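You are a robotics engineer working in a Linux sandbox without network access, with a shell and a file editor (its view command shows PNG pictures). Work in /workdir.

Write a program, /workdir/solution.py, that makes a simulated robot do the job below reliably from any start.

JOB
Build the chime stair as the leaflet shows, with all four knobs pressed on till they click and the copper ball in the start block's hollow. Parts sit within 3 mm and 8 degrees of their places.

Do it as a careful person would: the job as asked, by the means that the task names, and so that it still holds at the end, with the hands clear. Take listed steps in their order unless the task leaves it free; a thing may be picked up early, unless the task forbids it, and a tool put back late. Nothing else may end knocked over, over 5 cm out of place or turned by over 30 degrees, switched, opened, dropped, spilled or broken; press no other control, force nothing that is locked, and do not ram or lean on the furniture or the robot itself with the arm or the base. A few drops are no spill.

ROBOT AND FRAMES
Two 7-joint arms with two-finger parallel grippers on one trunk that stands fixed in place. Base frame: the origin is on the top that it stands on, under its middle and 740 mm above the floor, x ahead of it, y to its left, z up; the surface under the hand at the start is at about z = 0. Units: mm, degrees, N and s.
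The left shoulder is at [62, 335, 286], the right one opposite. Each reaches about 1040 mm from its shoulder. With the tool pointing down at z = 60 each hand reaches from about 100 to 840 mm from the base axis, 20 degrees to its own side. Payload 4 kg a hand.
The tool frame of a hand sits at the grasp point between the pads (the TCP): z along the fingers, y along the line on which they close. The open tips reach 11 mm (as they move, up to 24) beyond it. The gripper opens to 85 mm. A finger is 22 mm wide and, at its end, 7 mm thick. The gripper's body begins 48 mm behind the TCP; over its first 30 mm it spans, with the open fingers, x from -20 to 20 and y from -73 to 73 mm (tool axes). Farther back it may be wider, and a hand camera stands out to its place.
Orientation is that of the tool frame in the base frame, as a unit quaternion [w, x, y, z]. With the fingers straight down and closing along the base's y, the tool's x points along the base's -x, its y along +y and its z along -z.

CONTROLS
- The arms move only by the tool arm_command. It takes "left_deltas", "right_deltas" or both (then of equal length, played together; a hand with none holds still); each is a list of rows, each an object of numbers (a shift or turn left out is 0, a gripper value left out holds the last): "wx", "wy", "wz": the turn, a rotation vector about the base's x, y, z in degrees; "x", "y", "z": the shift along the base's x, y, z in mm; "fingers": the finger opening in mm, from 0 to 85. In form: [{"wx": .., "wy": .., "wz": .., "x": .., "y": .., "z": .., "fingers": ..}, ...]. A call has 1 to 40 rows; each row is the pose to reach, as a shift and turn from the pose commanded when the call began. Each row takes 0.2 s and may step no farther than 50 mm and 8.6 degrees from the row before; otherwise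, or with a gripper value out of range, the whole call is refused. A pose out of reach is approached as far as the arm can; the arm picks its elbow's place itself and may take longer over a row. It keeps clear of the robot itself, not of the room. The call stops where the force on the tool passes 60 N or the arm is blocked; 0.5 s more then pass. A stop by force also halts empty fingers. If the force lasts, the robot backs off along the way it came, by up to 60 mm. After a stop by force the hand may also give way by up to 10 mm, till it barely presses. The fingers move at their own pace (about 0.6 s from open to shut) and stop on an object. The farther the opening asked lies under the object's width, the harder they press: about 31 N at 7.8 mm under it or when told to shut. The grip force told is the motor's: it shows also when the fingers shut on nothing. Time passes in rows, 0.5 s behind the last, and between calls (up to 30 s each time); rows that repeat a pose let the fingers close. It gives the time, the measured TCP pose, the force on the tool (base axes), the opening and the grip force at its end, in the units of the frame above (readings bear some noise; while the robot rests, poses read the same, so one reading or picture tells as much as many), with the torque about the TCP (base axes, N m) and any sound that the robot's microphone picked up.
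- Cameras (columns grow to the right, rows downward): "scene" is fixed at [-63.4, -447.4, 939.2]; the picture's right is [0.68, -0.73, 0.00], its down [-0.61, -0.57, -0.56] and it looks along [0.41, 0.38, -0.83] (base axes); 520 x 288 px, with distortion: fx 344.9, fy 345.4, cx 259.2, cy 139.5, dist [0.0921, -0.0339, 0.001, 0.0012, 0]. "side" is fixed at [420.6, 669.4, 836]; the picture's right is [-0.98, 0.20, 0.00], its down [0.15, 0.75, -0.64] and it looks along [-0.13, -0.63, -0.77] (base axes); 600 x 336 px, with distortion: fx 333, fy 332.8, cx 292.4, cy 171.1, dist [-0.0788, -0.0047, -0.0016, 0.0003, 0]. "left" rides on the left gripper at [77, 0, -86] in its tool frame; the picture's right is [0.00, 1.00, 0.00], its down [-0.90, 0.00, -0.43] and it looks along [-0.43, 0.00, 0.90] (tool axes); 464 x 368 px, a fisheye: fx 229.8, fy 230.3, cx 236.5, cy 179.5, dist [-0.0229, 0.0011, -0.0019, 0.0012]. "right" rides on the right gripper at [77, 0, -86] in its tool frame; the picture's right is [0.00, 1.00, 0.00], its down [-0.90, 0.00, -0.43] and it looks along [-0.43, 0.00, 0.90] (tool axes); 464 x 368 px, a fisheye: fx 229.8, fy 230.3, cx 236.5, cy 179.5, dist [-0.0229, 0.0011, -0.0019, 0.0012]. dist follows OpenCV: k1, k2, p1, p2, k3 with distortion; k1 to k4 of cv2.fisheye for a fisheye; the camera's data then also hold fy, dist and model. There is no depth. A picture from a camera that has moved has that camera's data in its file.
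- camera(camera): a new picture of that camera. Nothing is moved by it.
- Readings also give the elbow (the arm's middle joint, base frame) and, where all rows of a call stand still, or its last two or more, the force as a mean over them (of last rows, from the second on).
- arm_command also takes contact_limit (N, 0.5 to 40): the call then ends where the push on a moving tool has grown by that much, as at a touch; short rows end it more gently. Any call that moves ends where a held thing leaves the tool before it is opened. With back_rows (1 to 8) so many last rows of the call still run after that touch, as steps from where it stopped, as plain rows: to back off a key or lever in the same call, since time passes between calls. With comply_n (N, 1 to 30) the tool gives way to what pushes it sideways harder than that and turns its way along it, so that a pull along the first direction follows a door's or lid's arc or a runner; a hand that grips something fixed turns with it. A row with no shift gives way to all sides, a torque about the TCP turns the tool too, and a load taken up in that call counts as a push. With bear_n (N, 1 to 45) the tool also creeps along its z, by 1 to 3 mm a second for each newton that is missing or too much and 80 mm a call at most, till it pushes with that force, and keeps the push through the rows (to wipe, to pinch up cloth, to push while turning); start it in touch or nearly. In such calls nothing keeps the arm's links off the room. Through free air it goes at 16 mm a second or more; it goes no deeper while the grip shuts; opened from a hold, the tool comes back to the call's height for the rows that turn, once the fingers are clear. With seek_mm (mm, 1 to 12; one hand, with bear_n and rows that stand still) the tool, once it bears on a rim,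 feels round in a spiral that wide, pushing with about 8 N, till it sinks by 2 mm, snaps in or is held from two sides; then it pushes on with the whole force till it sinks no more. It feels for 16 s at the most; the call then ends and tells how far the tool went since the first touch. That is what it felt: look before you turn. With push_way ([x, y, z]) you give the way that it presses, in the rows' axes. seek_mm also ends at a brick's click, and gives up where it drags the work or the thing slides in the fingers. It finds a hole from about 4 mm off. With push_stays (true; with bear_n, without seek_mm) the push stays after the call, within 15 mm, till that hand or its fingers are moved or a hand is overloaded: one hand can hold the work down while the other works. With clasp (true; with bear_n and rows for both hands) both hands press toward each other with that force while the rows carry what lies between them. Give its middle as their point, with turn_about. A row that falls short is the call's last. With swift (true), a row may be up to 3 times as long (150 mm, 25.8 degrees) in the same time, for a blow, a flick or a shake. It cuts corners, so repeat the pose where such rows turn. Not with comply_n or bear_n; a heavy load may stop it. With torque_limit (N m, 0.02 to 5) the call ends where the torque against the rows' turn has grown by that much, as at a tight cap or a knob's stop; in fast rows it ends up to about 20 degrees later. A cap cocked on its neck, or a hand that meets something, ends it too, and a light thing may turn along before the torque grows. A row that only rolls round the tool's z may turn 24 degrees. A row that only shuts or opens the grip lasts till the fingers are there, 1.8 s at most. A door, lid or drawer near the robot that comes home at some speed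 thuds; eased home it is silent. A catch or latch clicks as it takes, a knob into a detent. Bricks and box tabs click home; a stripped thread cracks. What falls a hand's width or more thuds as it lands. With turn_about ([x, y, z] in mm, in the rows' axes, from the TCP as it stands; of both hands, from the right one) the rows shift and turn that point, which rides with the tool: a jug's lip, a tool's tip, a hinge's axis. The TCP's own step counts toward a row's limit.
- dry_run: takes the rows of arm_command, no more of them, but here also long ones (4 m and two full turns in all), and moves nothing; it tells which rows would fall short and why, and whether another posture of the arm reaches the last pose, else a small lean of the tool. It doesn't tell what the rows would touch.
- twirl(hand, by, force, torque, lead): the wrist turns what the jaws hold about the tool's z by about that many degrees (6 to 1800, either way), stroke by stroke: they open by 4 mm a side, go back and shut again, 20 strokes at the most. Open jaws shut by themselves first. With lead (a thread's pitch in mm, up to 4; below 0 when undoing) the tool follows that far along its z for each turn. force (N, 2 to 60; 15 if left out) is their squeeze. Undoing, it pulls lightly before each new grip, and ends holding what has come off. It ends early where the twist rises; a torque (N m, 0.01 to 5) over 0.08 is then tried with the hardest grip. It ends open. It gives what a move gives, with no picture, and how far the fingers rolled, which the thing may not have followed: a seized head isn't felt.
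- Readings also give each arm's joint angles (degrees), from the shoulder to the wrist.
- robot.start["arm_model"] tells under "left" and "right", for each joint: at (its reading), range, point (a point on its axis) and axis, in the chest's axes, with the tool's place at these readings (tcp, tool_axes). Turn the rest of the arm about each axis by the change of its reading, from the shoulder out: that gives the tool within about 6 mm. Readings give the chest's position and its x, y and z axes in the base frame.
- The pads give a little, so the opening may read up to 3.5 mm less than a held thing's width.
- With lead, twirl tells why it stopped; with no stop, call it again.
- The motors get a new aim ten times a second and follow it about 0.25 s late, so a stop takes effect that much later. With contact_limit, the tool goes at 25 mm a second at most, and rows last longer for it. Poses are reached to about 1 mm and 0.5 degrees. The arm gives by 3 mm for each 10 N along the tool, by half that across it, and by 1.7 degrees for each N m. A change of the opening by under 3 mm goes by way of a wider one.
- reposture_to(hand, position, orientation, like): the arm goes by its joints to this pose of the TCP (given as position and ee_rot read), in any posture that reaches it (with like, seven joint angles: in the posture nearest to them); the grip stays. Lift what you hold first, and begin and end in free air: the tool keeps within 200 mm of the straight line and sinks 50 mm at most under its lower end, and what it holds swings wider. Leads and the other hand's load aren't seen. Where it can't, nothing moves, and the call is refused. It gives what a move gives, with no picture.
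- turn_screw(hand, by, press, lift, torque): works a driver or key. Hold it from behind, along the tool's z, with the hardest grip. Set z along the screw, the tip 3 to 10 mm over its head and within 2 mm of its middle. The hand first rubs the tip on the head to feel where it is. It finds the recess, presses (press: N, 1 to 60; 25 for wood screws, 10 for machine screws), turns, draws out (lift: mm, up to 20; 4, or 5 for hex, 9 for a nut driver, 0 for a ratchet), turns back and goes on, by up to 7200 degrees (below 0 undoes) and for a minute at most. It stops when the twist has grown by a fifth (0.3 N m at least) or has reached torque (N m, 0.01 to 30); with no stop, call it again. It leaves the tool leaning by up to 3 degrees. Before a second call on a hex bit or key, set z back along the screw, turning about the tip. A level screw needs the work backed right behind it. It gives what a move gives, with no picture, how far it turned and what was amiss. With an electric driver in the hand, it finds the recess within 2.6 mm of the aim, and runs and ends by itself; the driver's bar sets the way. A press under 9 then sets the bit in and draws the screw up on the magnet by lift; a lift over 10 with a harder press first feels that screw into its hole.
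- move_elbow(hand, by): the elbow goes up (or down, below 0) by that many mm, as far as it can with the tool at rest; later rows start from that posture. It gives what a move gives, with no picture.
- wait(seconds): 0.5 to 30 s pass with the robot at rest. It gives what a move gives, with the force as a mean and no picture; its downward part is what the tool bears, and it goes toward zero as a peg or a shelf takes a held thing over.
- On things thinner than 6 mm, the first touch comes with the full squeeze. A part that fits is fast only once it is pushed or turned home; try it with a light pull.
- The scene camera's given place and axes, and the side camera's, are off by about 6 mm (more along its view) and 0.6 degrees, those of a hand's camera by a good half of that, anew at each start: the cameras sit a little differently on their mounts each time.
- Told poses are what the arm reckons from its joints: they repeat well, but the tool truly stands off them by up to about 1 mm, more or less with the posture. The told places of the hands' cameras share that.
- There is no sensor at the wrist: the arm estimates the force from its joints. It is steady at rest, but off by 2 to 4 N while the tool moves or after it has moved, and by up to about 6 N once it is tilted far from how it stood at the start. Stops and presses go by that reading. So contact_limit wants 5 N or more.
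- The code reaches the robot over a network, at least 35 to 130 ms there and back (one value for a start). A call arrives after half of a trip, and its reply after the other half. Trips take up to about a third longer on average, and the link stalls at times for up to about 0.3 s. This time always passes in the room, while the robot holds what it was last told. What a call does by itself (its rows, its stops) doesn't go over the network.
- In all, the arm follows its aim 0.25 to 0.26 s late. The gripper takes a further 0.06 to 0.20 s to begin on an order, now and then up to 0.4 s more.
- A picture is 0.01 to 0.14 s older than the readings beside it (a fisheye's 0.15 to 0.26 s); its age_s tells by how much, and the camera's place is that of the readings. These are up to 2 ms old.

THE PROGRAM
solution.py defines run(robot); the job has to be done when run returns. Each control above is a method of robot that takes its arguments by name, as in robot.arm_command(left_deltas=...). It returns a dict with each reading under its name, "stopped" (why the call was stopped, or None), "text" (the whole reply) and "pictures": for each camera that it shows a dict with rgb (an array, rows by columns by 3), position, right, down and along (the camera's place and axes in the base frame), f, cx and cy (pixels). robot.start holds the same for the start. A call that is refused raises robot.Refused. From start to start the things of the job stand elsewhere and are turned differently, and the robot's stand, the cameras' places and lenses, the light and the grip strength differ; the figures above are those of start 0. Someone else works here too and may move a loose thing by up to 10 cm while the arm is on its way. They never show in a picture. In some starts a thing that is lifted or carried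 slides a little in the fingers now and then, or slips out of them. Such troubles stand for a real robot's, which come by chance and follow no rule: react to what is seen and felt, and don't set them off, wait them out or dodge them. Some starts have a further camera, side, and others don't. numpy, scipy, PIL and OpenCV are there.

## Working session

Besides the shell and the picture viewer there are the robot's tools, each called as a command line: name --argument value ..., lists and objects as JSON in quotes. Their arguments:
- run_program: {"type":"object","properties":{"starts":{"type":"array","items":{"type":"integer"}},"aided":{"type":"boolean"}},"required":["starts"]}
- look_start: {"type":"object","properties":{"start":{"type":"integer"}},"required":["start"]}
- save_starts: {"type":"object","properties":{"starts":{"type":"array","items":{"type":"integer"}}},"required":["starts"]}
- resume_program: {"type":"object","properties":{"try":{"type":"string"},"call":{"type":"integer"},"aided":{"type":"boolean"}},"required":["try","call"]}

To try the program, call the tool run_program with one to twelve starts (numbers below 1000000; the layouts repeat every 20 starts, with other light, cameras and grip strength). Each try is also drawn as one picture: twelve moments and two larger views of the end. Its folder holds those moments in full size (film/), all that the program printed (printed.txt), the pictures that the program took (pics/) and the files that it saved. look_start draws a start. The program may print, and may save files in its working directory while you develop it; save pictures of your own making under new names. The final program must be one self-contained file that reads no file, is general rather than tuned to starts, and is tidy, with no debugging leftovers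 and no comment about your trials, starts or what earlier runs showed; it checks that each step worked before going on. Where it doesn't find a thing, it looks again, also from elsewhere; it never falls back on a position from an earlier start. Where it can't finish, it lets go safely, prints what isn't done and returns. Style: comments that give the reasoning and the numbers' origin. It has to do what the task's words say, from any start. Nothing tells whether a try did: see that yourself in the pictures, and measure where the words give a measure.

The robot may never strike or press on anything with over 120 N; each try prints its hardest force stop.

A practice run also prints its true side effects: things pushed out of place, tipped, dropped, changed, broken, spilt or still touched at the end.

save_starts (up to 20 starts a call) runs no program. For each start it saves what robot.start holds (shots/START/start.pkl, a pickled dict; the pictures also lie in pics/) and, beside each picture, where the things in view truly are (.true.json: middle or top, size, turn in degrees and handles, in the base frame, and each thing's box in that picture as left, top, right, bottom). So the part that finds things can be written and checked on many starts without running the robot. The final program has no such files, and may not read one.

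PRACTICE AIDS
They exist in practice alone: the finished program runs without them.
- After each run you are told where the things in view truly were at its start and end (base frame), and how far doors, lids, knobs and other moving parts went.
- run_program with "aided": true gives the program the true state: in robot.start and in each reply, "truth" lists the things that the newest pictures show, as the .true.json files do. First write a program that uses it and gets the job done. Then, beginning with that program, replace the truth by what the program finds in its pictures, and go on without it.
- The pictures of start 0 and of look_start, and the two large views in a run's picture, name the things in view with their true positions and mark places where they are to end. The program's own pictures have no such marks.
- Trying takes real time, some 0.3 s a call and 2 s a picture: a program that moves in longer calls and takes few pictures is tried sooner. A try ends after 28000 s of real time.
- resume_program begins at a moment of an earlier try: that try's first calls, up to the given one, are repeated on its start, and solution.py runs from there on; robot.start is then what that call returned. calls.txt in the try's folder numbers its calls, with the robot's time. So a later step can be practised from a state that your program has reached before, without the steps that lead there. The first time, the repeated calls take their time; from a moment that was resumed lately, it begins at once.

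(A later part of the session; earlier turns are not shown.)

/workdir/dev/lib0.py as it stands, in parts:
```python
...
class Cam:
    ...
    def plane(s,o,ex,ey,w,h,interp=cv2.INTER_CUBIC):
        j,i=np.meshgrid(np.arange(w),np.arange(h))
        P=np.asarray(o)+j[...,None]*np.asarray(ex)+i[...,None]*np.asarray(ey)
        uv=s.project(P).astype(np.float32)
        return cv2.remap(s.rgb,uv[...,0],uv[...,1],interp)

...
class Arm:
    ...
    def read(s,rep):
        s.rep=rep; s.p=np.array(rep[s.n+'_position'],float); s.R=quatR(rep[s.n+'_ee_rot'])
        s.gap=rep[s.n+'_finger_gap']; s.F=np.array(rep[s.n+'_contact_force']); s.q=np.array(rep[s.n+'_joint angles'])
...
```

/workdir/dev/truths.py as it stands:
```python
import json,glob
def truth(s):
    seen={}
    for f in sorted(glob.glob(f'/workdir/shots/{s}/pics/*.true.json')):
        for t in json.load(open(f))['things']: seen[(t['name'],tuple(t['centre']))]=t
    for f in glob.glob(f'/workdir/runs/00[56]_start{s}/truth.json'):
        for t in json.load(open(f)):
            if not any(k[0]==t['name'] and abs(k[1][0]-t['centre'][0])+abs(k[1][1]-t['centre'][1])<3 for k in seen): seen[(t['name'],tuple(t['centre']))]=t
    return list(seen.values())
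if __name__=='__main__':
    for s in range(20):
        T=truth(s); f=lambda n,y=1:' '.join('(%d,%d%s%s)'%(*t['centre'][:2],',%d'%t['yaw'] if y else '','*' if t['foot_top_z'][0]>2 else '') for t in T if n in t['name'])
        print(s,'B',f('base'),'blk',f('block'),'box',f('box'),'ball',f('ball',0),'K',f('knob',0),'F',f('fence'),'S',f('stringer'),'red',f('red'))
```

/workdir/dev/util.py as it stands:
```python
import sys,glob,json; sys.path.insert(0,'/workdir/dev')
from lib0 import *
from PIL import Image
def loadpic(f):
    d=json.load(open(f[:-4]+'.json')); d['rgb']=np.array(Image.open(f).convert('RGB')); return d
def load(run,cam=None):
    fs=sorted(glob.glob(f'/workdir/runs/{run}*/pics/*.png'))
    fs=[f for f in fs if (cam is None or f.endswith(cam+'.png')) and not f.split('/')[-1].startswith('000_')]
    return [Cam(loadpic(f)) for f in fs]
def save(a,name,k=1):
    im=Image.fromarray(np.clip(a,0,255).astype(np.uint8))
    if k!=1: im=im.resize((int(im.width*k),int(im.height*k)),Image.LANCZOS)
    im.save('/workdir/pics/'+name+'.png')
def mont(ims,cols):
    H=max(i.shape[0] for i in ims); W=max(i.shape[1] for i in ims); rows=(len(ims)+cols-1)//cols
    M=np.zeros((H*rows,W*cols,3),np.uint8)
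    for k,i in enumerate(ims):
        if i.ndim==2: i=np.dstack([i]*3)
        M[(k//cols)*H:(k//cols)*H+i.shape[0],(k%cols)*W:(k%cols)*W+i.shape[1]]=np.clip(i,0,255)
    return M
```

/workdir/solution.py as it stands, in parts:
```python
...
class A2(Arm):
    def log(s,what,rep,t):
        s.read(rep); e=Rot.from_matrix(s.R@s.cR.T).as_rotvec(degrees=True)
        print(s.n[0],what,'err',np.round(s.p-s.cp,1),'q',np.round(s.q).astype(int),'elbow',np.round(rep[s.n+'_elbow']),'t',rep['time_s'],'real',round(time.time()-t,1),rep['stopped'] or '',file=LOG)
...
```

```bash
cd /workdir && cat > /tmp/v.py <<'E'
import sys; sys.path.insert(0,'/workdir/dev')
from util import *
from truths import truth
d=pickle.load(open('shots/0/start.pkl','rb'))
for s in ('left','right'): print(s,d['arm_model'][s]['range'])
print(d['text'][:1500])
for s in (4,11): print([t for t in truth(s) if 'ball' in t['name']])
ims=[]
for r in sorted(glob.glob('runs/00[56]_*'),key=lambda r:int(r.split('start')[1])):
    c=Cam(loadpic(r+'/pics/'+sorted(f.split('/')[-1] for f in glob.glob(r+'/pics/*right.png'))[1])); im=c.rgb.copy(); cv2.putText(im,r.split('start')[1],(5,20),0,.7,(255,255,0),2); ims.append(im[:300])
im=cv2.resize(loadpic('shots/11/pics/000_scene.png')['rgb'],None,fx=.89,fy=.89); ims.append(im)
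save(mont(ims,4),'a')
E
python3 /tmp/v.py
```

```text
left [[-175.0, 175.0], [-126.0, 126.0], [-175.0, 175.0], [2.0, 145.0], [-175.0, 175.0], [-117.0, 117.0], [-175.0, 175.0]]
right [[-175.0, 175.0], [-126.0, 126.0], [-175.0, 175.0], [2.0, 145.0], [-175.0, 175.0], [-117.0, 117.0], [-175.0, 175.0]]
time_s: 0.0
left_position: [541.1, 51.6, 316.0]
left_ee_rot: [0.0, -0.001, 1.0, 0.0]
left_contact_force: [0.0, 0.0, 0.0]
left_moment: [0.0, 0.0, 0.0]
left_finger_gap: 85.2
left_gripper_force: 0.1
left_joint angles: [21.0, 36.5, -19.8, 55.3, 11.6, 89.8, 142.8]
left_elbow: [294.0, 247.0, 625.1]
right_position: [445.3, -311.8, 283.8]
right_ee_rot: [0.001, -0.001, 1.0, 0.0]
right_contact_force: [0.0, 0.0, 0.0]
right_moment: [0.0, 0.0, 0.0]
right_finger_gap: 85.2
right_gripper_force: 0.1
right_joint angles: [-48.7, 40.4, -90.6, 95.6, 40.6, 86.1, 134.6]
right_elbow: [228.1, -538.8, 610.0]
chest position: [-0.1, -0.2, 285.9]
chest axes: [[1.0, 0.0004, 0.0], [-0.0004, 1.0, 0.0], [0.0, 0.0, 1.0]]
[{'name': 'copper ball', 'centre': [307.0, -246.0, 6.0], 'size': [13.0, 13.0, 13.0], 'yaw': 14.0, 'tilt': 87, 'foot_top_z': [-1.0, 14.0]}]
[{'name': 'copper ball', 'centre': [335.0, 9.0, 10.0], 'size': [13.0, 13.0, 13.0], 'yaw': -169.0, 'tilt': 138, 'foot_top_z': [1.0, 20.0]}]
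```

View /workdir/pics/a.png

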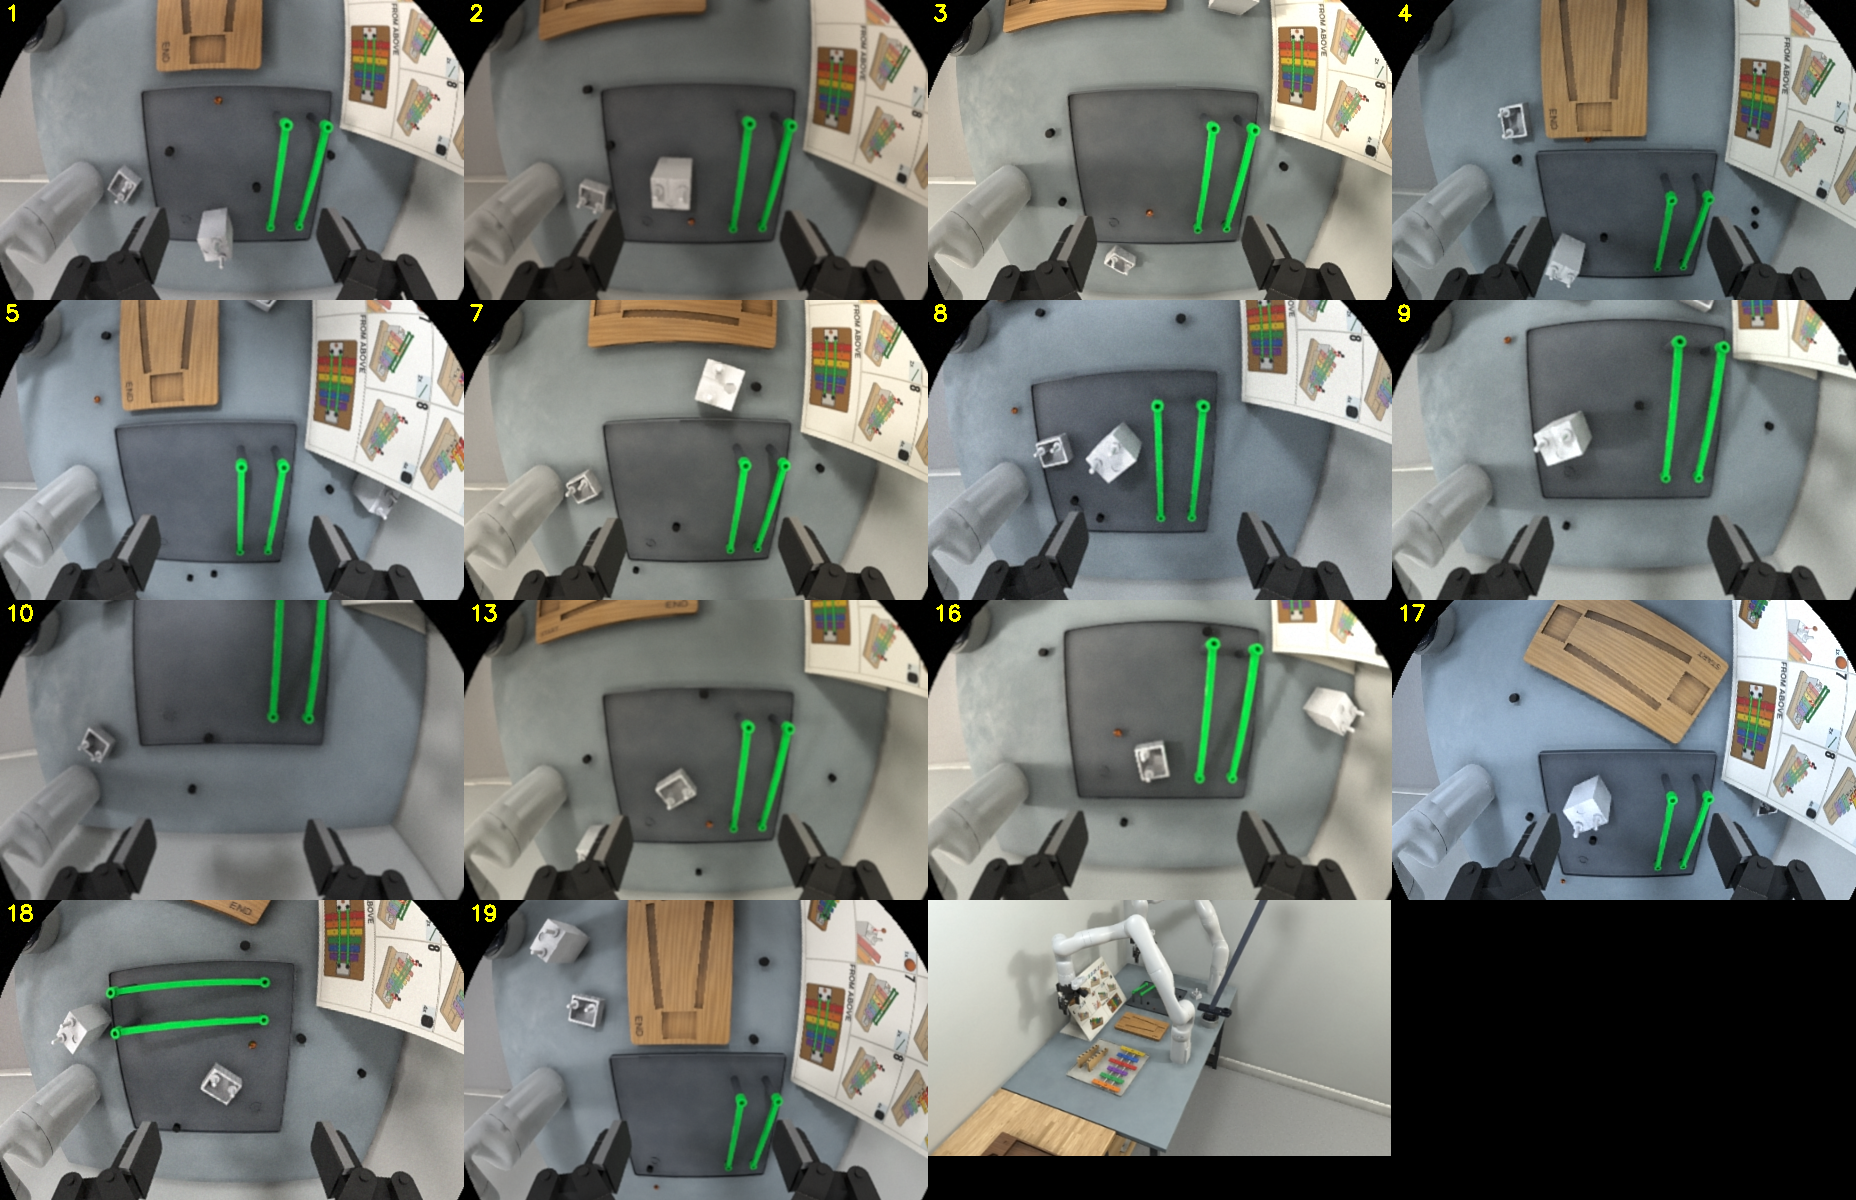

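```bash
mkdir -p /workdir/src && cd /workdir && cat > src/a_frames.py <<'E'
"""Build the chime stair with two arms and their hand cameras.

Every part is an edge model. It is found by sweeping that model over the pictures and
measured by fitting it to their edges. Just above its seat, the held part and the work are
measured in one picture, so that the errors of arm and camera cancel; force does the rest.

Lengths are in mm, angles in degrees, forces in N. Poses are 4 x 4 matrices. The parts'
sizes were measured by fitting these same models to close pictures from many sides.
"""
import itertools
import math

import cv2
import numpy as np
from numpy.linalg import inv, norm
from scipy.spatial.transform import Rotation


# ---------------------------------------------------------------- poses

X, Y, Z = np.eye(3)


def pose(x=0.0, y=0.0, z=0.0, wx=0.0, wy=0.0, wz=0.0):
    """The pose with this shift and this rotation vector."""
    T = np.eye(4)
    T[:3, :3] = Rotation.from_rotvec([wx, wy, wz], degrees=True).as_matrix()
    T[:3, 3] = x, y, z
    return T


def numbers(T):
    """The inverse of pose()."""
    return np.r_[T[:3, 3], Rotation.from_matrix(T[:3, :3]).as_rotvec(degrees=True)]


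def apply(T, points):
    return np.asarray(points, float) @ T[:3, :3].T + T[:3, 3]


def raised(T, height):
    return pose(z=height) @ T


def heading(T):
    """The direction of a pose's x axis, seen from above."""
    return math.degrees(math.atan2(T[1, 0], T[0, 0]))


def levelled(T, z):
    return pose(T[0, 3], T[1, 3], z, wz=heading(T))


def apart(A, B):
    """The level distance between two poses."""
    return norm(A[:2, 3] - B[:2, 3])


def wrap(angle):
    return (angle + 180) % 360 - 180


def unit(v):
    return v / (norm(v, axis=-1, keepdims=True) + 1e-12)


def spoke(angle):
    return np.array([math.cos(math.radians(angle)), math.sin(math.radians(angle)), 0.0])


E
cat > src/b_shapes.py <<'E'
# ---------------------------------------------------------------- shapes

# An edge lies between a face and its neighbour. An OUTLINE shows only while the neighbour is
# turned away from the camera, a CREASE only while it is not, and a RIM in both cases.
OUTLINE, RIM, CREASE = -1, 0, 1

# Tints: the mix of red, green and blue in which a face stands out from what is beside it.
LIGHT = (0.33, 0.33, 0.33)
DARK = (-0.33, -0.33, -0.33)
PLANK = (1.0, 0.0, -0.3)
WOOD = (0.8, 0.0, -0.8)
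GREEN = (-0.5, 1.0, -0.5)


class Shape:
    """Points on a thing's edges, for the cameras, and boxes that fill it, for hiding and
    for collisions. The origin is under its middle. It looks the same after `period` degrees."""

    def __init__(self, period=360):
        self.period = period
        self.edges = np.zeros((0, 13))      # point, face's normal, neighbour's normal, tint, kind
        self.solids = []                    # (pose, half sizes)

    def dot(self, point, face, neighbour, tint, kind):
        self.edges = np.vstack([self.edges, np.r_[point, face, neighbour, tint, kind]])

    def line(self, a, b, face, neighbour, tint, kind, spacing=3.0):
        a, b = np.asarray(a, float), np.asarray(b, float)
        count = max(1, round(norm(b - a) / spacing) - 1)
        for k in range(1, count + 1):
            self.dot(a + (b - a) * k / (count + 1), face, neighbour, tint, kind)

    def rectangle(self, T, a, b, tint, kind, hollow=False, inset=0.0, spacing=3.0):
        """The edge of a face 2a by 2b in the xy plane of T, or of a hollow in that plane."""
        for out, along, far, half in ((X, Y, a, b), (Y, X, b, a)):
            for s in (-1, 1):
                ends = apply(T, [s * far * out + e * (half - inset) * along for e in (-1, 1)])
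                outward = T[:3, :3] @ out * (-s if hollow else s)
                self.line(*ends, T[:3, 2], outward, tint, kind, spacing)

    def ring(self, centre, radius, tint, kind, hollow=False, count=16):
        for out in map(spoke, np.arange(count) * 360 / count):
            self.dot(centre + radius * out, Z, -out if hollow else out, tint, kind)

    def solid(self, xs, ys, zs, T=np.eye(4)):
        spans = np.array([xs, ys, zs], float)
        self.solids.append((T @ pose(*spans.mean(1)), np.ptp(spans, axis=1) / 2))

    def brick(self, a, b, height, tint, creases=None):
        """A box 2a by 2b that stands on the origin."""
        self.rectangle(pose(z=height), a, b, tint, OUTLINE)
        if creases:
            self.rectangle(pose(z=height), a, b, creases, CREASE)
        for angle, far, half in ((0, a, b), (90, b, a), (180, a, b), (270, b, a)):
            side = pose(wz=angle) @ pose(far, 0, height / 2, wy=90)
            self.rectangle(side, height / 2, half, tint, OUTLINE)

    def drum(self, x, y, radius, bottom, top, tint=None, lid=True, foot=False):
        """An upright cylinder: as a prism of 24 sides for its edges, and of 8 for its solid."""
        if radius < 4:
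            self.solid((x - radius, x + radius), (y - radius, y + radius), (bottom, top))
        else:
            a, b = radius * 0.92, radius * 0.38
            for angle in (0, 45, 90, 135):
                self.solid((-a, a), (-b, b), (bottom, top), pose(x, y, wz=angle))
        if tint is None:
            return
        for angle in range(0, 360, 15):
            out = spoke(angle)
            low, high = (np.array([x, y, z]) + radius * out for z in (bottom, top))
            for s in (-7.5, 7.5):
                self.line(low, high, spoke(angle + s), spoke(angle - s), tint, OUTLINE, 2.5)
            if foot:
                self.dot(low, out, -Z, tint, OUTLINE)
        if lid:
            self.ring((x, y, top), radius, tint, OUTLINE, count=24 if radius > 4 else 12)

    def facing(self, eye):
        """The edge points that are turned so as to show from `eye`."""
        sight = eye - self.edges[:, :3]
        face = (sight * self.edges[:, 3:6]).sum(1)
        neighbour = (sight * self.edges[:, 6:9]).sum(1)
        return self.edges[(face > 0) & (neighbour * self.edges[:, 12] >= 0)]

    def skin(self, spacing=6.0):
        """Points all over the solids."""
        points = []
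        for T, half in self.solids:
            axes = [np.linspace(-h, h, 2 + int(2 * h / spacing)) for h in half]
            grid = np.stack(np.meshgrid(*axes), -1).reshape(-1, 3)
            points.append(apply(T, grid[(np.abs(grid) > half - 1e-6).any(1)]))
        return np.vstack(points)


class Sphere(Shape):
    def __init__(self, radius, tint):
        super().__init__(period=0)
        self.radius = radius
        self.ring((0, 0, radius), radius, tint, RIM, count=24)
        self.drum(0, 0, radius, 0, 2 * radius)

    def facing(self, eye):
        """A ball's outline is the ring that lies across the line of sight."""
        sight = unit(eye - self.radius * Z)
        across = unit(np.cross(sight, [0.6, 0.8, 0.0]))
        edges = self.edges.copy()
        edges[:, 6:9] = self.edges[:, 6:8] @ np.array([across, np.cross(sight, across)])
        edges[:, 3:6] = sight
        edges[:, :3] = self.radius * (Z + edges[:, 6:9])
        return edges


BASE_TOP = 22.0
SEAT = 12.0             # height of the floors of grooves and pockets
TRAY_FLOOR = 4.0
STEP = 27.0             # length of a stringer's step; each is 8 lower than the last
WASHER = 2.0            # a bar rests on washers this high
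GROOVES = [pose(0, s * 35.3, SEAT, wz=-s * 4.88) for s in (-1, 1)]
BAR_LENGTHS = (150.0, 141.6, 133.6, 122.5, 115.7, 106.1)
BAR_COLOURS = {'red': (1.0, -0.5, -0.5), 'orange': (0.8, 0.0, -0.8), 'yellow': (0.5, 0.5, -1.0),
               'green': (-0.8, 0.8, 0.0), 'blue': (-0.8, 0.0, 0.8), 'purple': (0.2, -0.9, 0.7)}
EYES = (np.array([-98.0, 0, 57]), np.array([98.0, 0, 0]))       # undersides of a fence's eyes
EYE_HEIGHT = 14.0


def step_top(k):
    return 64.0 - 8 * k


def base_shape():
    """x runs from START to END; the grooves draw together towards END."""
    shape = Shape()
    top = pose(z=BASE_TOP)
    shape.rectangle(top, 134.5, 74.5, PLANK, RIM, inset=6, spacing=5)
    for groove in GROOVES:
        shape.rectangle(raised(groove, BASE_TOP - SEAT), 81.5, 6.35, PLANK, RIM, hollow=True)
    shape.rectangle(top @ pose(-106), 22.4, 25.45, PLANK, RIM, hollow=True)
    shape.rectangle(top @ pose(106), 21.4, 25.45, PLANK, RIM, hollow=True)
    shape.solid((-135, 135), (-75, 75), (0, BASE_TOP))
    return shape


def stringer_shape():
    """x runs from the high end to the low one."""
    shape = Shape()
    for k in range(6):
        top, a, b = step_top(k), (k - 3) * STEP, (k - 2) * STEP
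        pin = (k - 2.5) * 27.1
        shape.solid((a, b), (-6, 6), (0, top))
        shape.drum(pin, 0, 1.7, top, top + 12)
        shape.ring((pin, 0, top + WASHER), 5.0, DARK, OUTLINE, count=12)
        shape.ring((pin, 0, top), 5.0, DARK, CREASE, count=12)
        for side in (-Y, Y):
            shape.line((a, 0, top) + 6 * side, (b, 0, top) + 6 * side, Z, side, WOOD, OUTLINE)
            shape.line((a, 0, top) + 6 * side, (b, 0, top) + 6 * side, Z, side, PLANK, CREASE)
            shape.line((a, 0, 0) + 6 * side, (b, 0, 0) + 6 * side, side, -Z, WOOD, OUTLINE, 7)
        shape.line((b, -6, top), (b, 6, top), Z, X, PLANK, CREASE, 2)
    for end, top in ((-X, step_top(0)), (X, step_top(5))):
        foot = 81 * end
        shape.line(foot - 6 * Y, foot + 6 * Y, end, -Z, WOOD, OUTLINE, 2)
        shape.line(foot + (0, -6, top), foot + (0, 6, top), Z, end, WOOD, OUTLINE, 2)
        for side in (-Y, Y):
            for faces in ((end, side), (side, end)):
                shape.line(foot + 6 * side, foot + 6 * side + top * Z, *faces, WOOD, OUTLINE)
    shape.line((-81, -6, step_top(0)), (-81, 6, step_top(0)), Z, -X, PLANK, CREASE, 2)
    return shape


def bar_shape(k, tint):
    """The bar for step k; it is long along y, and its holes match the pins on that step."""
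    shape = Shape(period=180)
    half = BAR_LENGTHS[k] / 2
    shape.brick(11, half, 5, tint)
    shape.solid((-11, 11), (-half, half), (0, 5))
    for s in (-1, 1):
        shape.ring((0, s * (35.35 - (k - 2.5) * 2.305), 5), 2.55, DARK, RIM, count=12)
    return shape


def add_posts(shape, x, foot, collar):
    """Two posts that stand 22.5 mm over their collars."""
    for y in (-16, 16):
        shape.drum(x, y, 7, foot, collar)
        shape.ring((x, y, collar), 7, LIGHT, RIM)
        shape.drum(x, y, 3, collar, collar + 21.5, LIGHT, lid=False)
        shape.ring((x, y, collar + 22), 2.8, LIGHT, OUTLINE, count=12)


def block_shape():
    shape = Shape()
    shape.brick(22, 25, 78, LIGHT, creases=LIGHT)
    shape.solid((-22, 22), (-25, 25), (0, 78))
    shape.ring((-12, 0, 78), 6.6, LIGHT, RIM, hollow=True)
    add_posts(shape, 8, 78, 84)
    return shape


def box_shape():
    shape = Shape()
    shape.brick(21, 25, 25, LIGHT, creases=LIGHT)
    shape.rectangle(pose(z=25), 18, 22, LIGHT, RIM, hollow=True)
    for s in (-1, 1):
        shape.solid((s * 18, s * 21), (-25, 25), (0, 25))
        shape.solid((-21, 21), (s * 22, s * 25), (0, 25))
    shape.solid((-21, 21), (-25, 25), (0, 3))
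    add_posts(shape, -8, 3, 27)
    return shape


def fence_shape():
    """Two eyes and, between them, a rail 8 by 8 that falls by 0.29 for each mm."""
    shape = Shape()
    for x, y, z in EYES:
        shape.drum(x, y, 7, z, z + EYE_HEIGHT, GREEN, foot=True)
        shape.ring((x, y, z + EYE_HEIGHT), 3.4, GREEN, RIM, hollow=True, count=12)
    slope = pose(0, 0, 36, wy=math.degrees(math.atan(0.29)))
    shape.solid((-95, 95), (-4, 4), (-3.9, 3.9), slope)
    up = slope[:3, 2]
    for side in (-Y, Y):
        for level, faces in ((3.9, (up, side)), (-3.9, (side, -up))):
            ends = apply(slope, [(x, 0, level) + 4 * side for x in (-92, 92)])
            shape.line(*ends, *faces, GREEN, OUTLINE, 4)
    return shape


def knob_shape():
    shape = Shape(period=0)
    shape.drum(0, 0, 7.5, 0, 13, DARK, foot=True)
    return shape


def leaflet_shape():
    """The leaflet leans back by 30 degrees in a corner of the room; the origin is the middle
    of its foot. The corner's two walls, and its stand, are solids of this shape too."""
    shape = Shape()
    sheet = pose(wy=-60) @ pose(148.5)
    shape.rectangle(sheet, 148.5, 210, LIGHT, RIM, spacing=10)
    shape.edges = shape.edges[shape.edges[:, 2] < 200]
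    shape.solid((-148.5, 148.5), (-212, 212), (-120, 2), sheet)
    shape.solid((190, 400), (-900, 900), (0, 1500))
    shape.solid((-900, 400), (-900, -635), (0, 1500))
    return shape


def tray_shape(tint):
    """A tray 300 mm square: a floor and a thin rim."""
    shape = Shape(period=90)
    shape.rectangle(pose(z=10), 150, 150, tint, OUTLINE, spacing=8)
    shape.solid((-150, 150), (-150, 150), (0, TRAY_FLOOR))
    for angle in (0, 90, 180, 270):
        side = pose(wz=angle)
        shape.line(*apply(side, [(150, -150, 0), (150, 150, 0)]), side[:3, 0], -Z, tint, OUTLINE, 8)
        shape.solid((147, 150), (-150, 150), (0, 10), side)
    return shape


def tip_reach(gap):
    """How far the finger tips stand beyond the TCP: they swing on links 57 mm long."""
    return math.sqrt(57.15 ** 2 - (gap / 2 - 5.2) ** 2) - 32.8


def hand_shape(gap):
    """Gripper, camera and wrist, in the tool's frame."""
    shape = Shape()
    tip, pad = tip_reach(gap), gap / 2
    for s in (-1, 1):
        shape.solid((-11, 11), (s * pad, s * (pad + 7)), (tip - 6, tip))
        shape.solid((-11, 11), (s * pad, s * (pad + 13.5)), (tip - 40, tip - 6))
        shape.solid((-16, 16), (s * (pad + 3), s * (pad + 27)), (tip - 62, tip - 36))
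        shape.solid((-20, 20), (s * (pad / 2 + 4), s * (pad / 2 + 50)), (-60, tip - 58))
    shape.solid((-20, 20), (-73, 73), (-85, -55))
    shape.solid((-56, 98), (-22, 22), (-122, -84))
    shape.solid((-48, 80), (-48, 48), (-172, -138))
    shape.drum(0, 0, 46, -365, -80)
    return shape


class Solids:
    """The solids of several (shape, pose) pairs, ready for tests with many points."""

    def __init__(self, placed):
        solids = [(T @ S, half) for shape, T in placed for S, half in shape.solids]
        self.centre = np.array([T[:3, 3] for T, _ in solids]).reshape(-1, 3)
        self.axes = np.array([T[:3, :3] for T, _ in solids]).reshape(-1, 3, 3)
        self.half = np.array([half for _, half in solids]).reshape(-1, 3)

    def near(self, low, high):
        """Those that may reach into the box between two corners."""
        extent = np.einsum('kij,kj->ki', np.abs(self.axes), self.half)
        some = ((self.centre + extent > low) & (self.centre - extent < high)).all(1)
        return self.centre[some, None], self.axes[some], self.half[some, None]

    def clearance(self, points, enough):
        """The least distance from the points to a solid (below 0: inside), up to `enough`."""
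        least = enough
        for centre, axes, half in zip(*self.near(points.min(0) - enough, points.max(0) + enough)):
            out = np.abs((points - centre) @ axes) - half
            worst = out.max(1)
            close = worst < least
            if close.any():
                outside = norm(np.maximum(out[close], 0), axis=1)
                least = min(least, (outside + np.minimum(worst[close], 0)).min())
        return least

    def hide(self, points, eye, margin):
        """Which points are hidden from `eye` by a solid that is grown by `margin`."""
        ends = np.vstack([points, eye])
        centre, axes, half = self.near(ends.min(0) - 2, ends.max(0) + 2)
        start = (points - centre) @ axes
        way = (eye - centre) @ axes - start + 1e-9
        a, b = (-half - margin - start) / way, (half + margin - start) / way
        enter, leave = np.minimum(a, b).max(2), np.maximum(a, b).min(2)
        return ((enter < leave) & (leave > 0) & (enter < 1)).any(0)


E
cat > src/c_vision.py <<'E'
# ---------------------------------------------------------------- vision

class Guess:
    """A pose to be fitted, and how far it may be off along and about its own axes."""

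    def __init__(self, T, spread):
        self.T = self.prior = T
        self.spread = np.array(spread, float)


class View:
    """A picture of a hand's fisheye camera."""

    def __init__(self, picture, mount, in_tool, gap):
        self.focal = np.array([picture['f'], picture['fy']])
        self.middle = np.array([picture['cx'], picture['cy']])
        self.distortion = np.array(picture['dist'], float)
        self.told = camera_pose(picture)
        self.tool = self.told @ inv(in_tool)
        self.mount = mount                  # how the camera truly sits, against its told place
        self.error = Guess(np.eye(4), [0.4] * 3 + [0.08] * 3)       # the arm's own error here
        rgb = np.asarray(picture['rgb'], np.float32)
        self.light = rgb * rgb / 255        # blurred edges are even-sided only in linear light
        self.log = np.log(rgb + 8)          # steps in this don't depend on lamp or colour cast
        self.free = self.free_area(gap)

    @property
    def T(self):
        return self.told @ self.error.T @ self.mount.T

    @property
    def eye(self):
        return self.T[:3, 3]

    def project(self, points):
        q = apply(inv(self.T), points)
        r = np.hypot(q[..., 0], q[..., 1]) + 1e-9
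        angle = np.arctan2(r, q[..., 2])
        bent = angle * np.polyval(np.r_[self.distortion[::-1], 1], angle * angle)
        return q[..., :2] * (bent / r)[..., None] * self.focal + self.middle

    def free_area(self, gap):
        """The pixels inside the lens's circle that don't show the hand itself."""
        free = np.zeros(self.log.shape[:2], np.uint8)
        cv2.circle(free, tuple(int(v) for v in self.middle), int(1.05 * self.focal[0]), 1, -1)
        free[:3] = free[-3:] = free[:, :3] = free[:, -3:] = 0
        corners = np.array(list(itertools.product((-1, 0, 1), repeat=3)))
        for T, half in hand_shape(gap).solids[:9]:
            pixels = self.project(apply(self.tool @ T, corners * half))
            cv2.fillConvexPoly(free, cv2.convexHull(pixels.round().astype(np.int32)), 0)
        return cv2.erode(free, np.ones((7, 7), np.uint8))

    def sample(self, image, pixels, mode=cv2.INTER_LINEAR):
        return cv2.remap(image, pixels.astype(np.float32), None, mode)

    def shows(self, points):
        pixels = self.project(np.reshape(points, (-1, 1, 3)))
        return self.sample(self.free, pixels, cv2.INTER_NEAREST)[:, 0] > 0

    def find_edges(self, shape, T, others, reach):
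        """Look across each visible edge of a shape, within `reach` pixels, for the step in its
        tint. Gives the points, the edges' normals in the picture, the offsets in pixels, and
        weights from 0 (no step) to 1 (a step of about a fifth of the brightness)."""
        edges = shape.facing(apply(inv(T), self.eye))
        points = apply(T, edges[:, :3])
        face, out = edges[:, 3:6] @ T[:3, :3].T, edges[:, 6:9] @ T[:3, :3].T
        pixels = self.project(points)
        along = self.project(points + unit(np.cross(face, out))) - pixels
        seen = self.shows(points) & (norm(along, axis=1) > 0.2)
        if seen.any():
            seen &= ~Solids([(shape, T)]).hide(points, self.eye, -0.5)
            seen &= ~others.hide(points, self.eye, 1.2)
        if not seen.any():
            return np.zeros((0, 3)), np.zeros((0, 2)), np.zeros(0), np.zeros(0)
        edges, points, pixels, along = edges[seen], points[seen], pixels[seen], unit(along[seen])
        normal = along[:, ::-1] * [-1, 1]
        normal *= np.sign(((self.project(points + out[seen]) - pixels) * normal).sum(1))[:, None]

        at = np.arange(-reach - 2, reach + 2.01, 0.5)
        across = pixels[:, None] + at[:, None] * normal[:, None]
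        colour = sum(self.sample(self.light, across + k * along[:, None]) for k in (-1.2, 0, 1.2))
        value = (colour * edges[:, None, 9:12]).sum(2)
        fall = value[:, :-4] + value[:, 1:-3] - value[:, 3:-1] - value[:, 4:]
        at = at[2:-2]
        peak = (fall[:, 1:-1] >= fall[:, :-2]) & (fall[:, 1:-1] > fall[:, 2:])
        liking = np.where(peak, fall[:, 1:-1] * np.exp(-(at[1:-1] / reach) ** 2), 0)
        rows, best = np.arange(len(points)), liking.argmax(1) + 1
        before, top, after = (fall[rows, best + k] for k in (-1, 0, 1))
        offset = at[best] + 0.25 * (before - after) / np.minimum(before - 2 * top + after, -1e-6)
        contrast = top / (colour[rows, best + 2].mean(1) + 10)
        weight = np.clip(contrast / 0.25 - 0.15, 0, 1) * (liking.max(1) > 0)
        return points, normal, np.where(weight > 0, offset, 0), weight

    def sweep(self, shape, centre, radius, z, yaws=None, keep=3):
        """Slide and turn a shape's level edges over the plane at height z, within a square
        round `centre`. Gives the poses that match best."""
        edges = shape.edges[(np.abs(shape.edges[:, 5]) > 0.4) | (shape.edges[:, 8] < -0.9)]
        edges = edges[::1 + len(edges) // 260]
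        size = norm(edges[:, :2], axis=1).max()
        cell = float(np.clip(size / 30, 1.5, 4))
        cells, rim = 2 * int(radius / cell) + 1, int(size / cell) + 2
        ticks = (np.arange(cells + 2 * rim) - rim - cells // 2) * cell
        gx, gy = np.meshgrid(centre[0] + ticks, centre[1] + ticks)
        # An edge at the foot of a side shows on the camera's side, like a crease at its top.
        foot = edges[:, 8] < -0.9
        normals = np.where(foot[:, None], edges[:, 3:5], edges[:, 6:8])
        kinds = np.where(foot, CREASE, edges[:, 12])
        slopes, answers = {}, {}

        def answer(level, tint, kind, sector):
            """Real part: the step in this direction. Imaginary part: whether it is in view."""
            if (level, tint) not in slopes:
                pixels = self.project(np.dstack([gx, gy, np.full_like(gx, z + level)]))
                image = self.sample(self.log @ np.float32(tint), pixels)
                slopes[level, tint] = (np.gradient(cv2.GaussianBlur(image, (0, 0), 0.8)),
                                       self.sample(self.free, pixels, cv2.INTER_NEAREST) > 0)
            if (level, tint, kind, sector) not in answers:
                (dy, dx), free = slopes[level, tint]
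                nx, ny, _ = spoke(sector * 22.5)
                free = free & (kind * (nx * (self.eye[0] - gx) + ny * (self.eye[1] - gy)) >= 0)
                step = np.tanh(-(nx * dx + ny * dy) / 0.08)
                answers[level, tint, kind, sector] = (free * (step + 1j)).astype(np.complex64)
            return answers[level, tint, kind, sector]

        if yaws is None:
            yaws = np.arange(0, max(shape.period, 1), min(10, 80 * cell / size))
        keys = [(4 * round(e[2] / 4), tuple(e[9:12]), kind) for e, kind in zip(edges, kinds)]
        best, best_yaw = np.full((cells, cells), -1.0), np.zeros((cells, cells))
        for yaw in yaws:
            places = (apply(pose(wz=yaw), edges[:, :3]) / cell).round().astype(int) + rim
            sectors = np.round((np.degrees(np.arctan2(*normals.T[::-1])) + yaw) / 22.5) % 16
            total = np.zeros((cells, cells), np.complex64)
            for (i, j, _), key, sector in zip(places, keys, sectors):
                total += answer(*key, sector)[j:j + cells, i:i + cells]
            score = total.real / (total.imag + 0.15 * len(edges))
            best_yaw[score > best] = yaw
            best = np.maximum(best, score)
        found = []
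        for _ in range(keep):
            j, i = np.unravel_index(best.argmax(), best.shape)
            if best[j, i] > 0.15:
                found.append(pose(gx[0, i + rim], gy[j + rim, 0], z, wz=best_yaw[j, i]))
            cv2.circle(best, (int(i), int(j)), int(min(size + 3, 20) / cell), -1, -1)
        return found


def camera_pose(picture):
    T = np.eye(4)
    axes = np.array([picture['right'], picture['down'], picture['along']]).T
    T[:3, :3], T[:3, 3] = Rotation.from_matrix(axes).as_matrix(), picture['position']
    return T


def fit(views, things, others=(), reaches=(5, 3, 2, 1.5), calibrate=False):
    """Move the guesses in `things`, a list of (shape, Guess), until their edges lie on those
    in the views: robust Gauss-Newton, with a search that narrows from round to round.
    `others` are (shape, pose) pairs that may stand in the way. With `calibrate`, the camera's
    mount and the arm's error in each view are fitted too.
    Gives for each thing the share of its visible edge points that were met, and their number."""
    guesses = [guess for _, guess in things]
    if calibrate:
        guesses += [view.error for view in views] + list({view.mount for view in views})
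    column = {guess: 6 * k for k, guess in enumerate(guesses)}
    stiffness = np.concatenate([guess.spread for guess in guesses]) ** -2.0
    for reach in reaches:
        slopes, offsets, weights, owners = [], [], [], []
        for k, (shape, guess) in enumerate(things):
            rest = Solids([*others, *((s, g.T) for s, g in things if g is not guess)])
            for view in views:
                points, normal, offset, weight = view.find_edges(shape, guess.T, rest, reach)
                pixels = view.project(points)
                pull = np.stack([((view.project(points + 0.1 * axis) - pixels) * normal).sum(1)
                                 for axis in (X, Y, Z)], 1) / 0.1
                slope = np.zeros((len(points), len(stiffness)))
                for link, T, sign in ((guess, guess.T, 1), (view.error, view.T, -1),
                                      (view.mount, view.T, -1)):
                    if link in column:
                        lever = np.radians(np.cross(points - T[:3, 3], pull))
                        slope[:, column[link]:column[link] + 6] = sign * np.hstack(
                            [pull @ T[:3, :3], lever @ T[:3, :3]])
                slopes.append(slope)
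                offsets.append(offset)
                weights.append(weight)
                owners.append(np.full(len(points), k))
        J, offset, weight, owner = map(np.concatenate, (slopes, offsets, weights, owners))
        strayed = np.concatenate([numbers(inv(guess.prior) @ guess.T) for guess in guesses])
        step, miss = np.zeros(len(stiffness)), offset * 0
        for _ in range(8):
            # Neighbouring points share their errors, so each counts as good to 0.7 pixels only.
            trust = weight / (1 + (miss / max(0.4, reach / 5)) ** 2) / 0.7 ** 2
            step = np.linalg.solve(J.T @ (J * trust[:, None]) + np.diag(stiffness),
                                   J.T @ (trust * offset) - stiffness * strayed)
            miss = offset - J @ step
        for guess in guesses:
            guess.T = guess.T @ pose(*step[column[guess]:column[guess] + 6])
    met = np.minimum(2 * weight, 1) * (np.abs(miss) < 0.8)
    return [(met[owner == k].sum() / ((owner == k).sum() + 3), (owner == k).sum())
            for k in range(len(things))]


E
cat > dev/t.py <<'E'
import sys,glob,json,time,pickle; sys.path.insert(0,'/workdir/dev')
for f in sorted(glob.glob('/workdir/src/[a-y]_*.py')): exec(compile(open(f).read(),f,'exec'))
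from PIL import Image
from truths import truth
np.set_printoptions(suppress=True,linewidth=180,precision=2)
def loadpic(f):
    d=json.load(open(f[:-4]+'.json')); d['rgb']=np.array(Image.open(f).convert('RGB')); return d
def save(a,name='a',k=1):
    im=Image.fromarray(np.clip(a,0,255).astype(np.uint8))
    if k!=1: im=im.resize((int(im.width*k),int(im.height*k)),Image.LANCZOS)
    im.save('/workdir/pics/'+name+'.png')
def mont(ims,cols):
    H=max(i.shape[0] for i in ims); W=max(i.shape[1] for i in ims); rows=(len(ims)+cols-1)//cols
    M=np.zeros((H*rows,W*cols,3),np.uint8)
    for k,i in enumerate(ims): M[(k//cols)*H:(k//cols)*H+i.shape[0],(k%cols)*W:(k%cols)*W+i.shape[1]]=np.clip(i,0,255)
    return M
def toolpose(rep,side):
    q=rep[side+'_ee_rot']; T=np.eye(4); T[:3,:3]=Rotation.from_quat([*q[1:],q[0]]).as_matrix(); T[:3,3]=rep[side+'_position']; return T
_d=pickle.load(open('/workdir/shots/0/start.pkl','rb')); INTOOL=inv(toolpose(_d,'left'))@camera_pose(_d['pictures']['left'])
def views(run,mounts=None,gap=85):
    fs=[f for f in sorted(glob.glob(f'/workdir/runs/{run}/pics/*.png')) if not f.split('/')[-1].startswith('000_') and f.endswith(('left.png','right.png'))]
    mounts=mounts or {s:Guess(np.eye(4),[4]*3+[.5]*3) for s in ('left','right')}; out=[]
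    for f in fs:
        p=loadpic(f); s=f.split('_')[-1][:-4]; v=View(p,mounts[s],INTOOL,gap); v.rgb=p['rgb']; v.side=s; v.file=f; out.append(v)
    return out
def rgb_of(v): return np.sqrt(v.light*255).round().astype(np.uint8)
def overlay(v,placed,k=3,pad=12,reach=1.5,others=(),crop=True,mask=False):
    pts=[]
    for i,(sh,T) in enumerate(placed):
        P,n,o,w=v.find_edges(sh,T,Solids([*others,*placed[:i],*placed[i+1:]]),reach); pts+=list(zip(v.project(P),o,w))
    uv=np.array([p[0] for p in pts]).reshape(-1,2)
    lo,hi=(np.clip(uv.min(0)-pad,0,[463,367]).astype(int),np.clip(uv.max(0)+pad,0,[464,368]).astype(int)) if crop and len(uv) else (np.array([0,0]),np.array([464,368]))
    im=rgb_of(v)
    if mask: im[(cv2.morphologyEx(v.free,cv2.MORPH_GRADIENT,np.ones((2,2),np.uint8))>0)]=(255,255,0)
    if k<0: k=-k/max(hi-lo)
    im=cv2.resize(im[lo[1]:hi[1],lo[0]:hi[0]],None,fx=k,fy=k,interpolation=cv2.INTER_CUBIC)
    for p,o,w in pts: cv2.circle(im,tuple(np.round((p-lo+.5)*k-.5).astype(int).tolist()),1,(0,0,255) if w<.25 else (0,255,255) if abs(o)<.7 else (255,0,0),-1)
    return im
def grid(v,T,u0,u1,v0,v1,k=6,tick=10):
    u,w=np.meshgrid(np.arange(u0,u1,1/k),np.arange(v1,v0,-1/k)); im=v.sample(rgb_of(v),v.project(apply(T,np.dstack([u,w,0*u]))),cv2.INTER_CUBIC); ov=im.copy()
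    for a in range(int(np.ceil(u0/tick))*tick,int(u1)+1,tick): cv2.line(ov,(int((a-u0)*k),0),(int((a-u0)*k),9999),(0,255,255)); cv2.putText(im,str(a),(int((a-u0)*k)+1,10),0,.35,(255,0,0))
    for a in range(int(np.ceil(v0/tick))*tick,int(v1)+1,tick): cv2.line(ov,(0,int((v1-a)*k)),(9999,int((v1-a)*k)),(0,255,255)); cv2.putText(im,str(a),(1,int((v1-a)*k)-2),0,.35,(255,0,0))
    return (im*.8+ov*.2).astype(np.uint8)
SURVEY={int(r.split('start')[1]):r.split('/')[-1] for r in glob.glob('/workdir/runs/00[56]_*')}
E
cat > /tmp/v.py <<'E'
exec(open('/workdir/dev/t.py').read())
print(numbers(INTOOL))
B=base_shape(); LF=leaflet_shape(); cal={}
for s in sorted(SURVEY):
    V=views(SURVEY[s]); t=time.time(); tb=[x for x in truth(s) if 'base' in x['name']][0]
    c=[]
    for v in V[:2]:
        for T in v.sweep(B,(300,0),260,0,keep=2):
            for flip in (0,180):
                g=Guess(T@pose(wz=flip),[10,10,4,.5,.5,3]); r=fit([v],[(B,g)])[0]; c.append((r[0]*r[1],r[0],g.T))
    c.sort(key=lambda a:-a[0]); T=c[0][2]
    t1=time.time()-t
    g=Guess(levelled(T,0),[10,10,.01,.01,.01,3]); r=fit(V[3:7]+V[8:12],[(B,g)],reaches=(12,10,8,5,3,2,1.5,1.5),calibrate=True)
    t2=time.time()-t
    l=[]
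    for v in V[:2]:
        for T in v.sweep(LF,(520,50),250,0,yaws=(-3,0,3),keep=2):
            gl=Guess(T,[10,10,1,.3,.3,2]); rl=fit(V[:2],[(LF,gl)],reaches=(8,5,3,2))[0]; l.append((rl[0]*rl[1],rl[0],gl.T))
    l.sort(key=lambda a:-a[0])
    print(s,[(round(a[0]),round(a[1],2)) for a in c[:3]],g.T[:2,3],round(heading(g.T),1),tb['centre'][:2],tb['yaw'],np.round(r[0],2),'LF',[(round(a[0]),round(a[1],2)) for a in l[:3]],numbers(l[0][2])[[0,1,5]],np.round([t1,t2,time.time()-t],1))
    cal[s]=(V[0].mount.T,V[1].mount.T,g.T,l[0][2])
pickle.dump(cal,open('/workdir/dev/cal.pkl','wb'))
E
python3 /tmp/v.py 2>&1 | sed 's/np.float64//g'
```

```text
[ 76.9   -1.15 -85.4  -20.05 -20.03  88.39]
1 [(178, (0.98)), (159, (0.97)), (107, (0.58))] [325.59  -6.59] -90.7 [326.0, -7.0] -91.0 [   1. 3917.] LF [(0, (0.0)), (0, (0.0)), (0, (0.0))] [536. -14.   0.] [0.6 0.8 1.1]
2 [(220, (0.99)), (153, (0.7)), (135, (0.63))] [240.99  11.95] -179.5 [241.0, 13.0] -179.0 [   0.99 3889.  ] LF [(0, (0.0)), (0, (0.0)), (0, (0.0))] [544. -54.   0.] [0.6 0.8 1. ]
3 [(266, (0.98)), (175, (0.65)), (170, (0.63))] [237.96  31.43] 177.5 [238.0, 30.0] 178.0 [   1. 3901.] LF [(0, (0.0)), (0, (0.0)), (0, (0.0))] [532. -10.   0.] [0.6 0.8 1. ]
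4 [(347, (0.99)), (296, (0.79)), (178, (0.51))] [ 319.81 -104.24] -90.0 [320.0, -105.0] -90.0 [   0.99 3901.  ] LF [(0, (0.0)), (0, (0.0)), (0, (0.0))] [536. -70.   0.] [0.6 0.9 1. ]
5 [(284, (0.99)), (172, (0.54)), (165, (0.57))] [270.37 -55.6 ] -90.0 [270.0, -55.0] -90.0 [   0.99 3912.  ] LF [(0, (0.0)), (0, (0.0)), (0, (0.0))] [492. -46.   0.] [0.6 0.8 1. ]
7 [(228, (0.99)), (228, (0.99)), (134, (0.58))] [344.57 -26.75] 177.3 [345.0, -26.0] 177.0 [   1. 3900.] LF [(0, (0.0)), (0, (0.0)), (0, (0.0))] [536. -18.   0.] [0.6 0.9 1. ]
8 [(458, (0.99)), (327, (0.71)), (265, (0.58))] [218.85  93.27] -3.8 [219.0, 93.0] -4.0 [   1. 3902.] LF [(25, (0.75)), (0, (0.0)), (0, (0.0))] [754.1  106.01   2.29] [0.7 0.8 1. ]
9 [(411, (0.99)), (319, (0.74)), (242, (0.57))] [227.82 101.59] 150.0 [228.0, 101.0] 150.0 [   1. 3861.] LF [(0, (0.0)), (0, (0.0)), (0, (0.0))] [528. 102.   0.] [0.7 0.8 1. ]
10 [(489, (0.99)), (349, (0.71)), (285, (0.58))] [329.6  197.24] -93.5 [330.0, 197.0] -94.0 [   1. 3890.] LF [(20, (0.56)), (0, (0.0)), (0, (0.0))] [737.69 -29.91   0.79] [0.6 0.8 1. ]
13 [(220, (0.97)), (147, (0.69)), (143, (0.61))] [229.67  18.84] 1.1 [231.0, 19.0] 1.0 [   1. 3896.] LF [(0, (0.0)), (0, (0.0)), (0, (0.0))] [536.  82.   0.] [0.6 0.8 1. ]
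16 [(449, (0.99)), (328, (0.71)), (250, (0.55))] [239.92  99.18] 174.3 [240.0, 99.0] 174.0 [   0.99 3902.  ] LF [(0, (0.0)), (0, (0.0)), (0, (0.0))] [540. 118.   0.] [0.7 0.8 1. ]
17 [(457, (0.99)), (457, (0.99)), (255, (0.56))] [ 361.83 -117.89] 149.0 [362.0, -118.0] 149.0 [   0.99 3892.  ] LF [(0, (0.0)), (0, (0.0)), (0, (0.0))] [ 532. -102.    0.] [0.7 0.8 1. ]
18 [(263, (0.98)), (205, (0.75)), (161, (0.57))] [306.85  50.83] -26.4 [306.0, 50.0] -26.0 [   1. 3863.] LF [(0, (0.0)), (0, (0.0)), (0, (0.0))] [496.  26.   0.] [0.6 0.8 1. ]
19 [(373, (0.99)), (373, (0.99)), (163, (0.43))] [ 340.46 -109.66] -90.7 [341.0, -110.0] -91.0 [   1. 3911.] LF [(0, (0.0)), (0, (0.0)), (0, (0.0))] [528. -98.   0.] [0.7 0.8 1. ]
```

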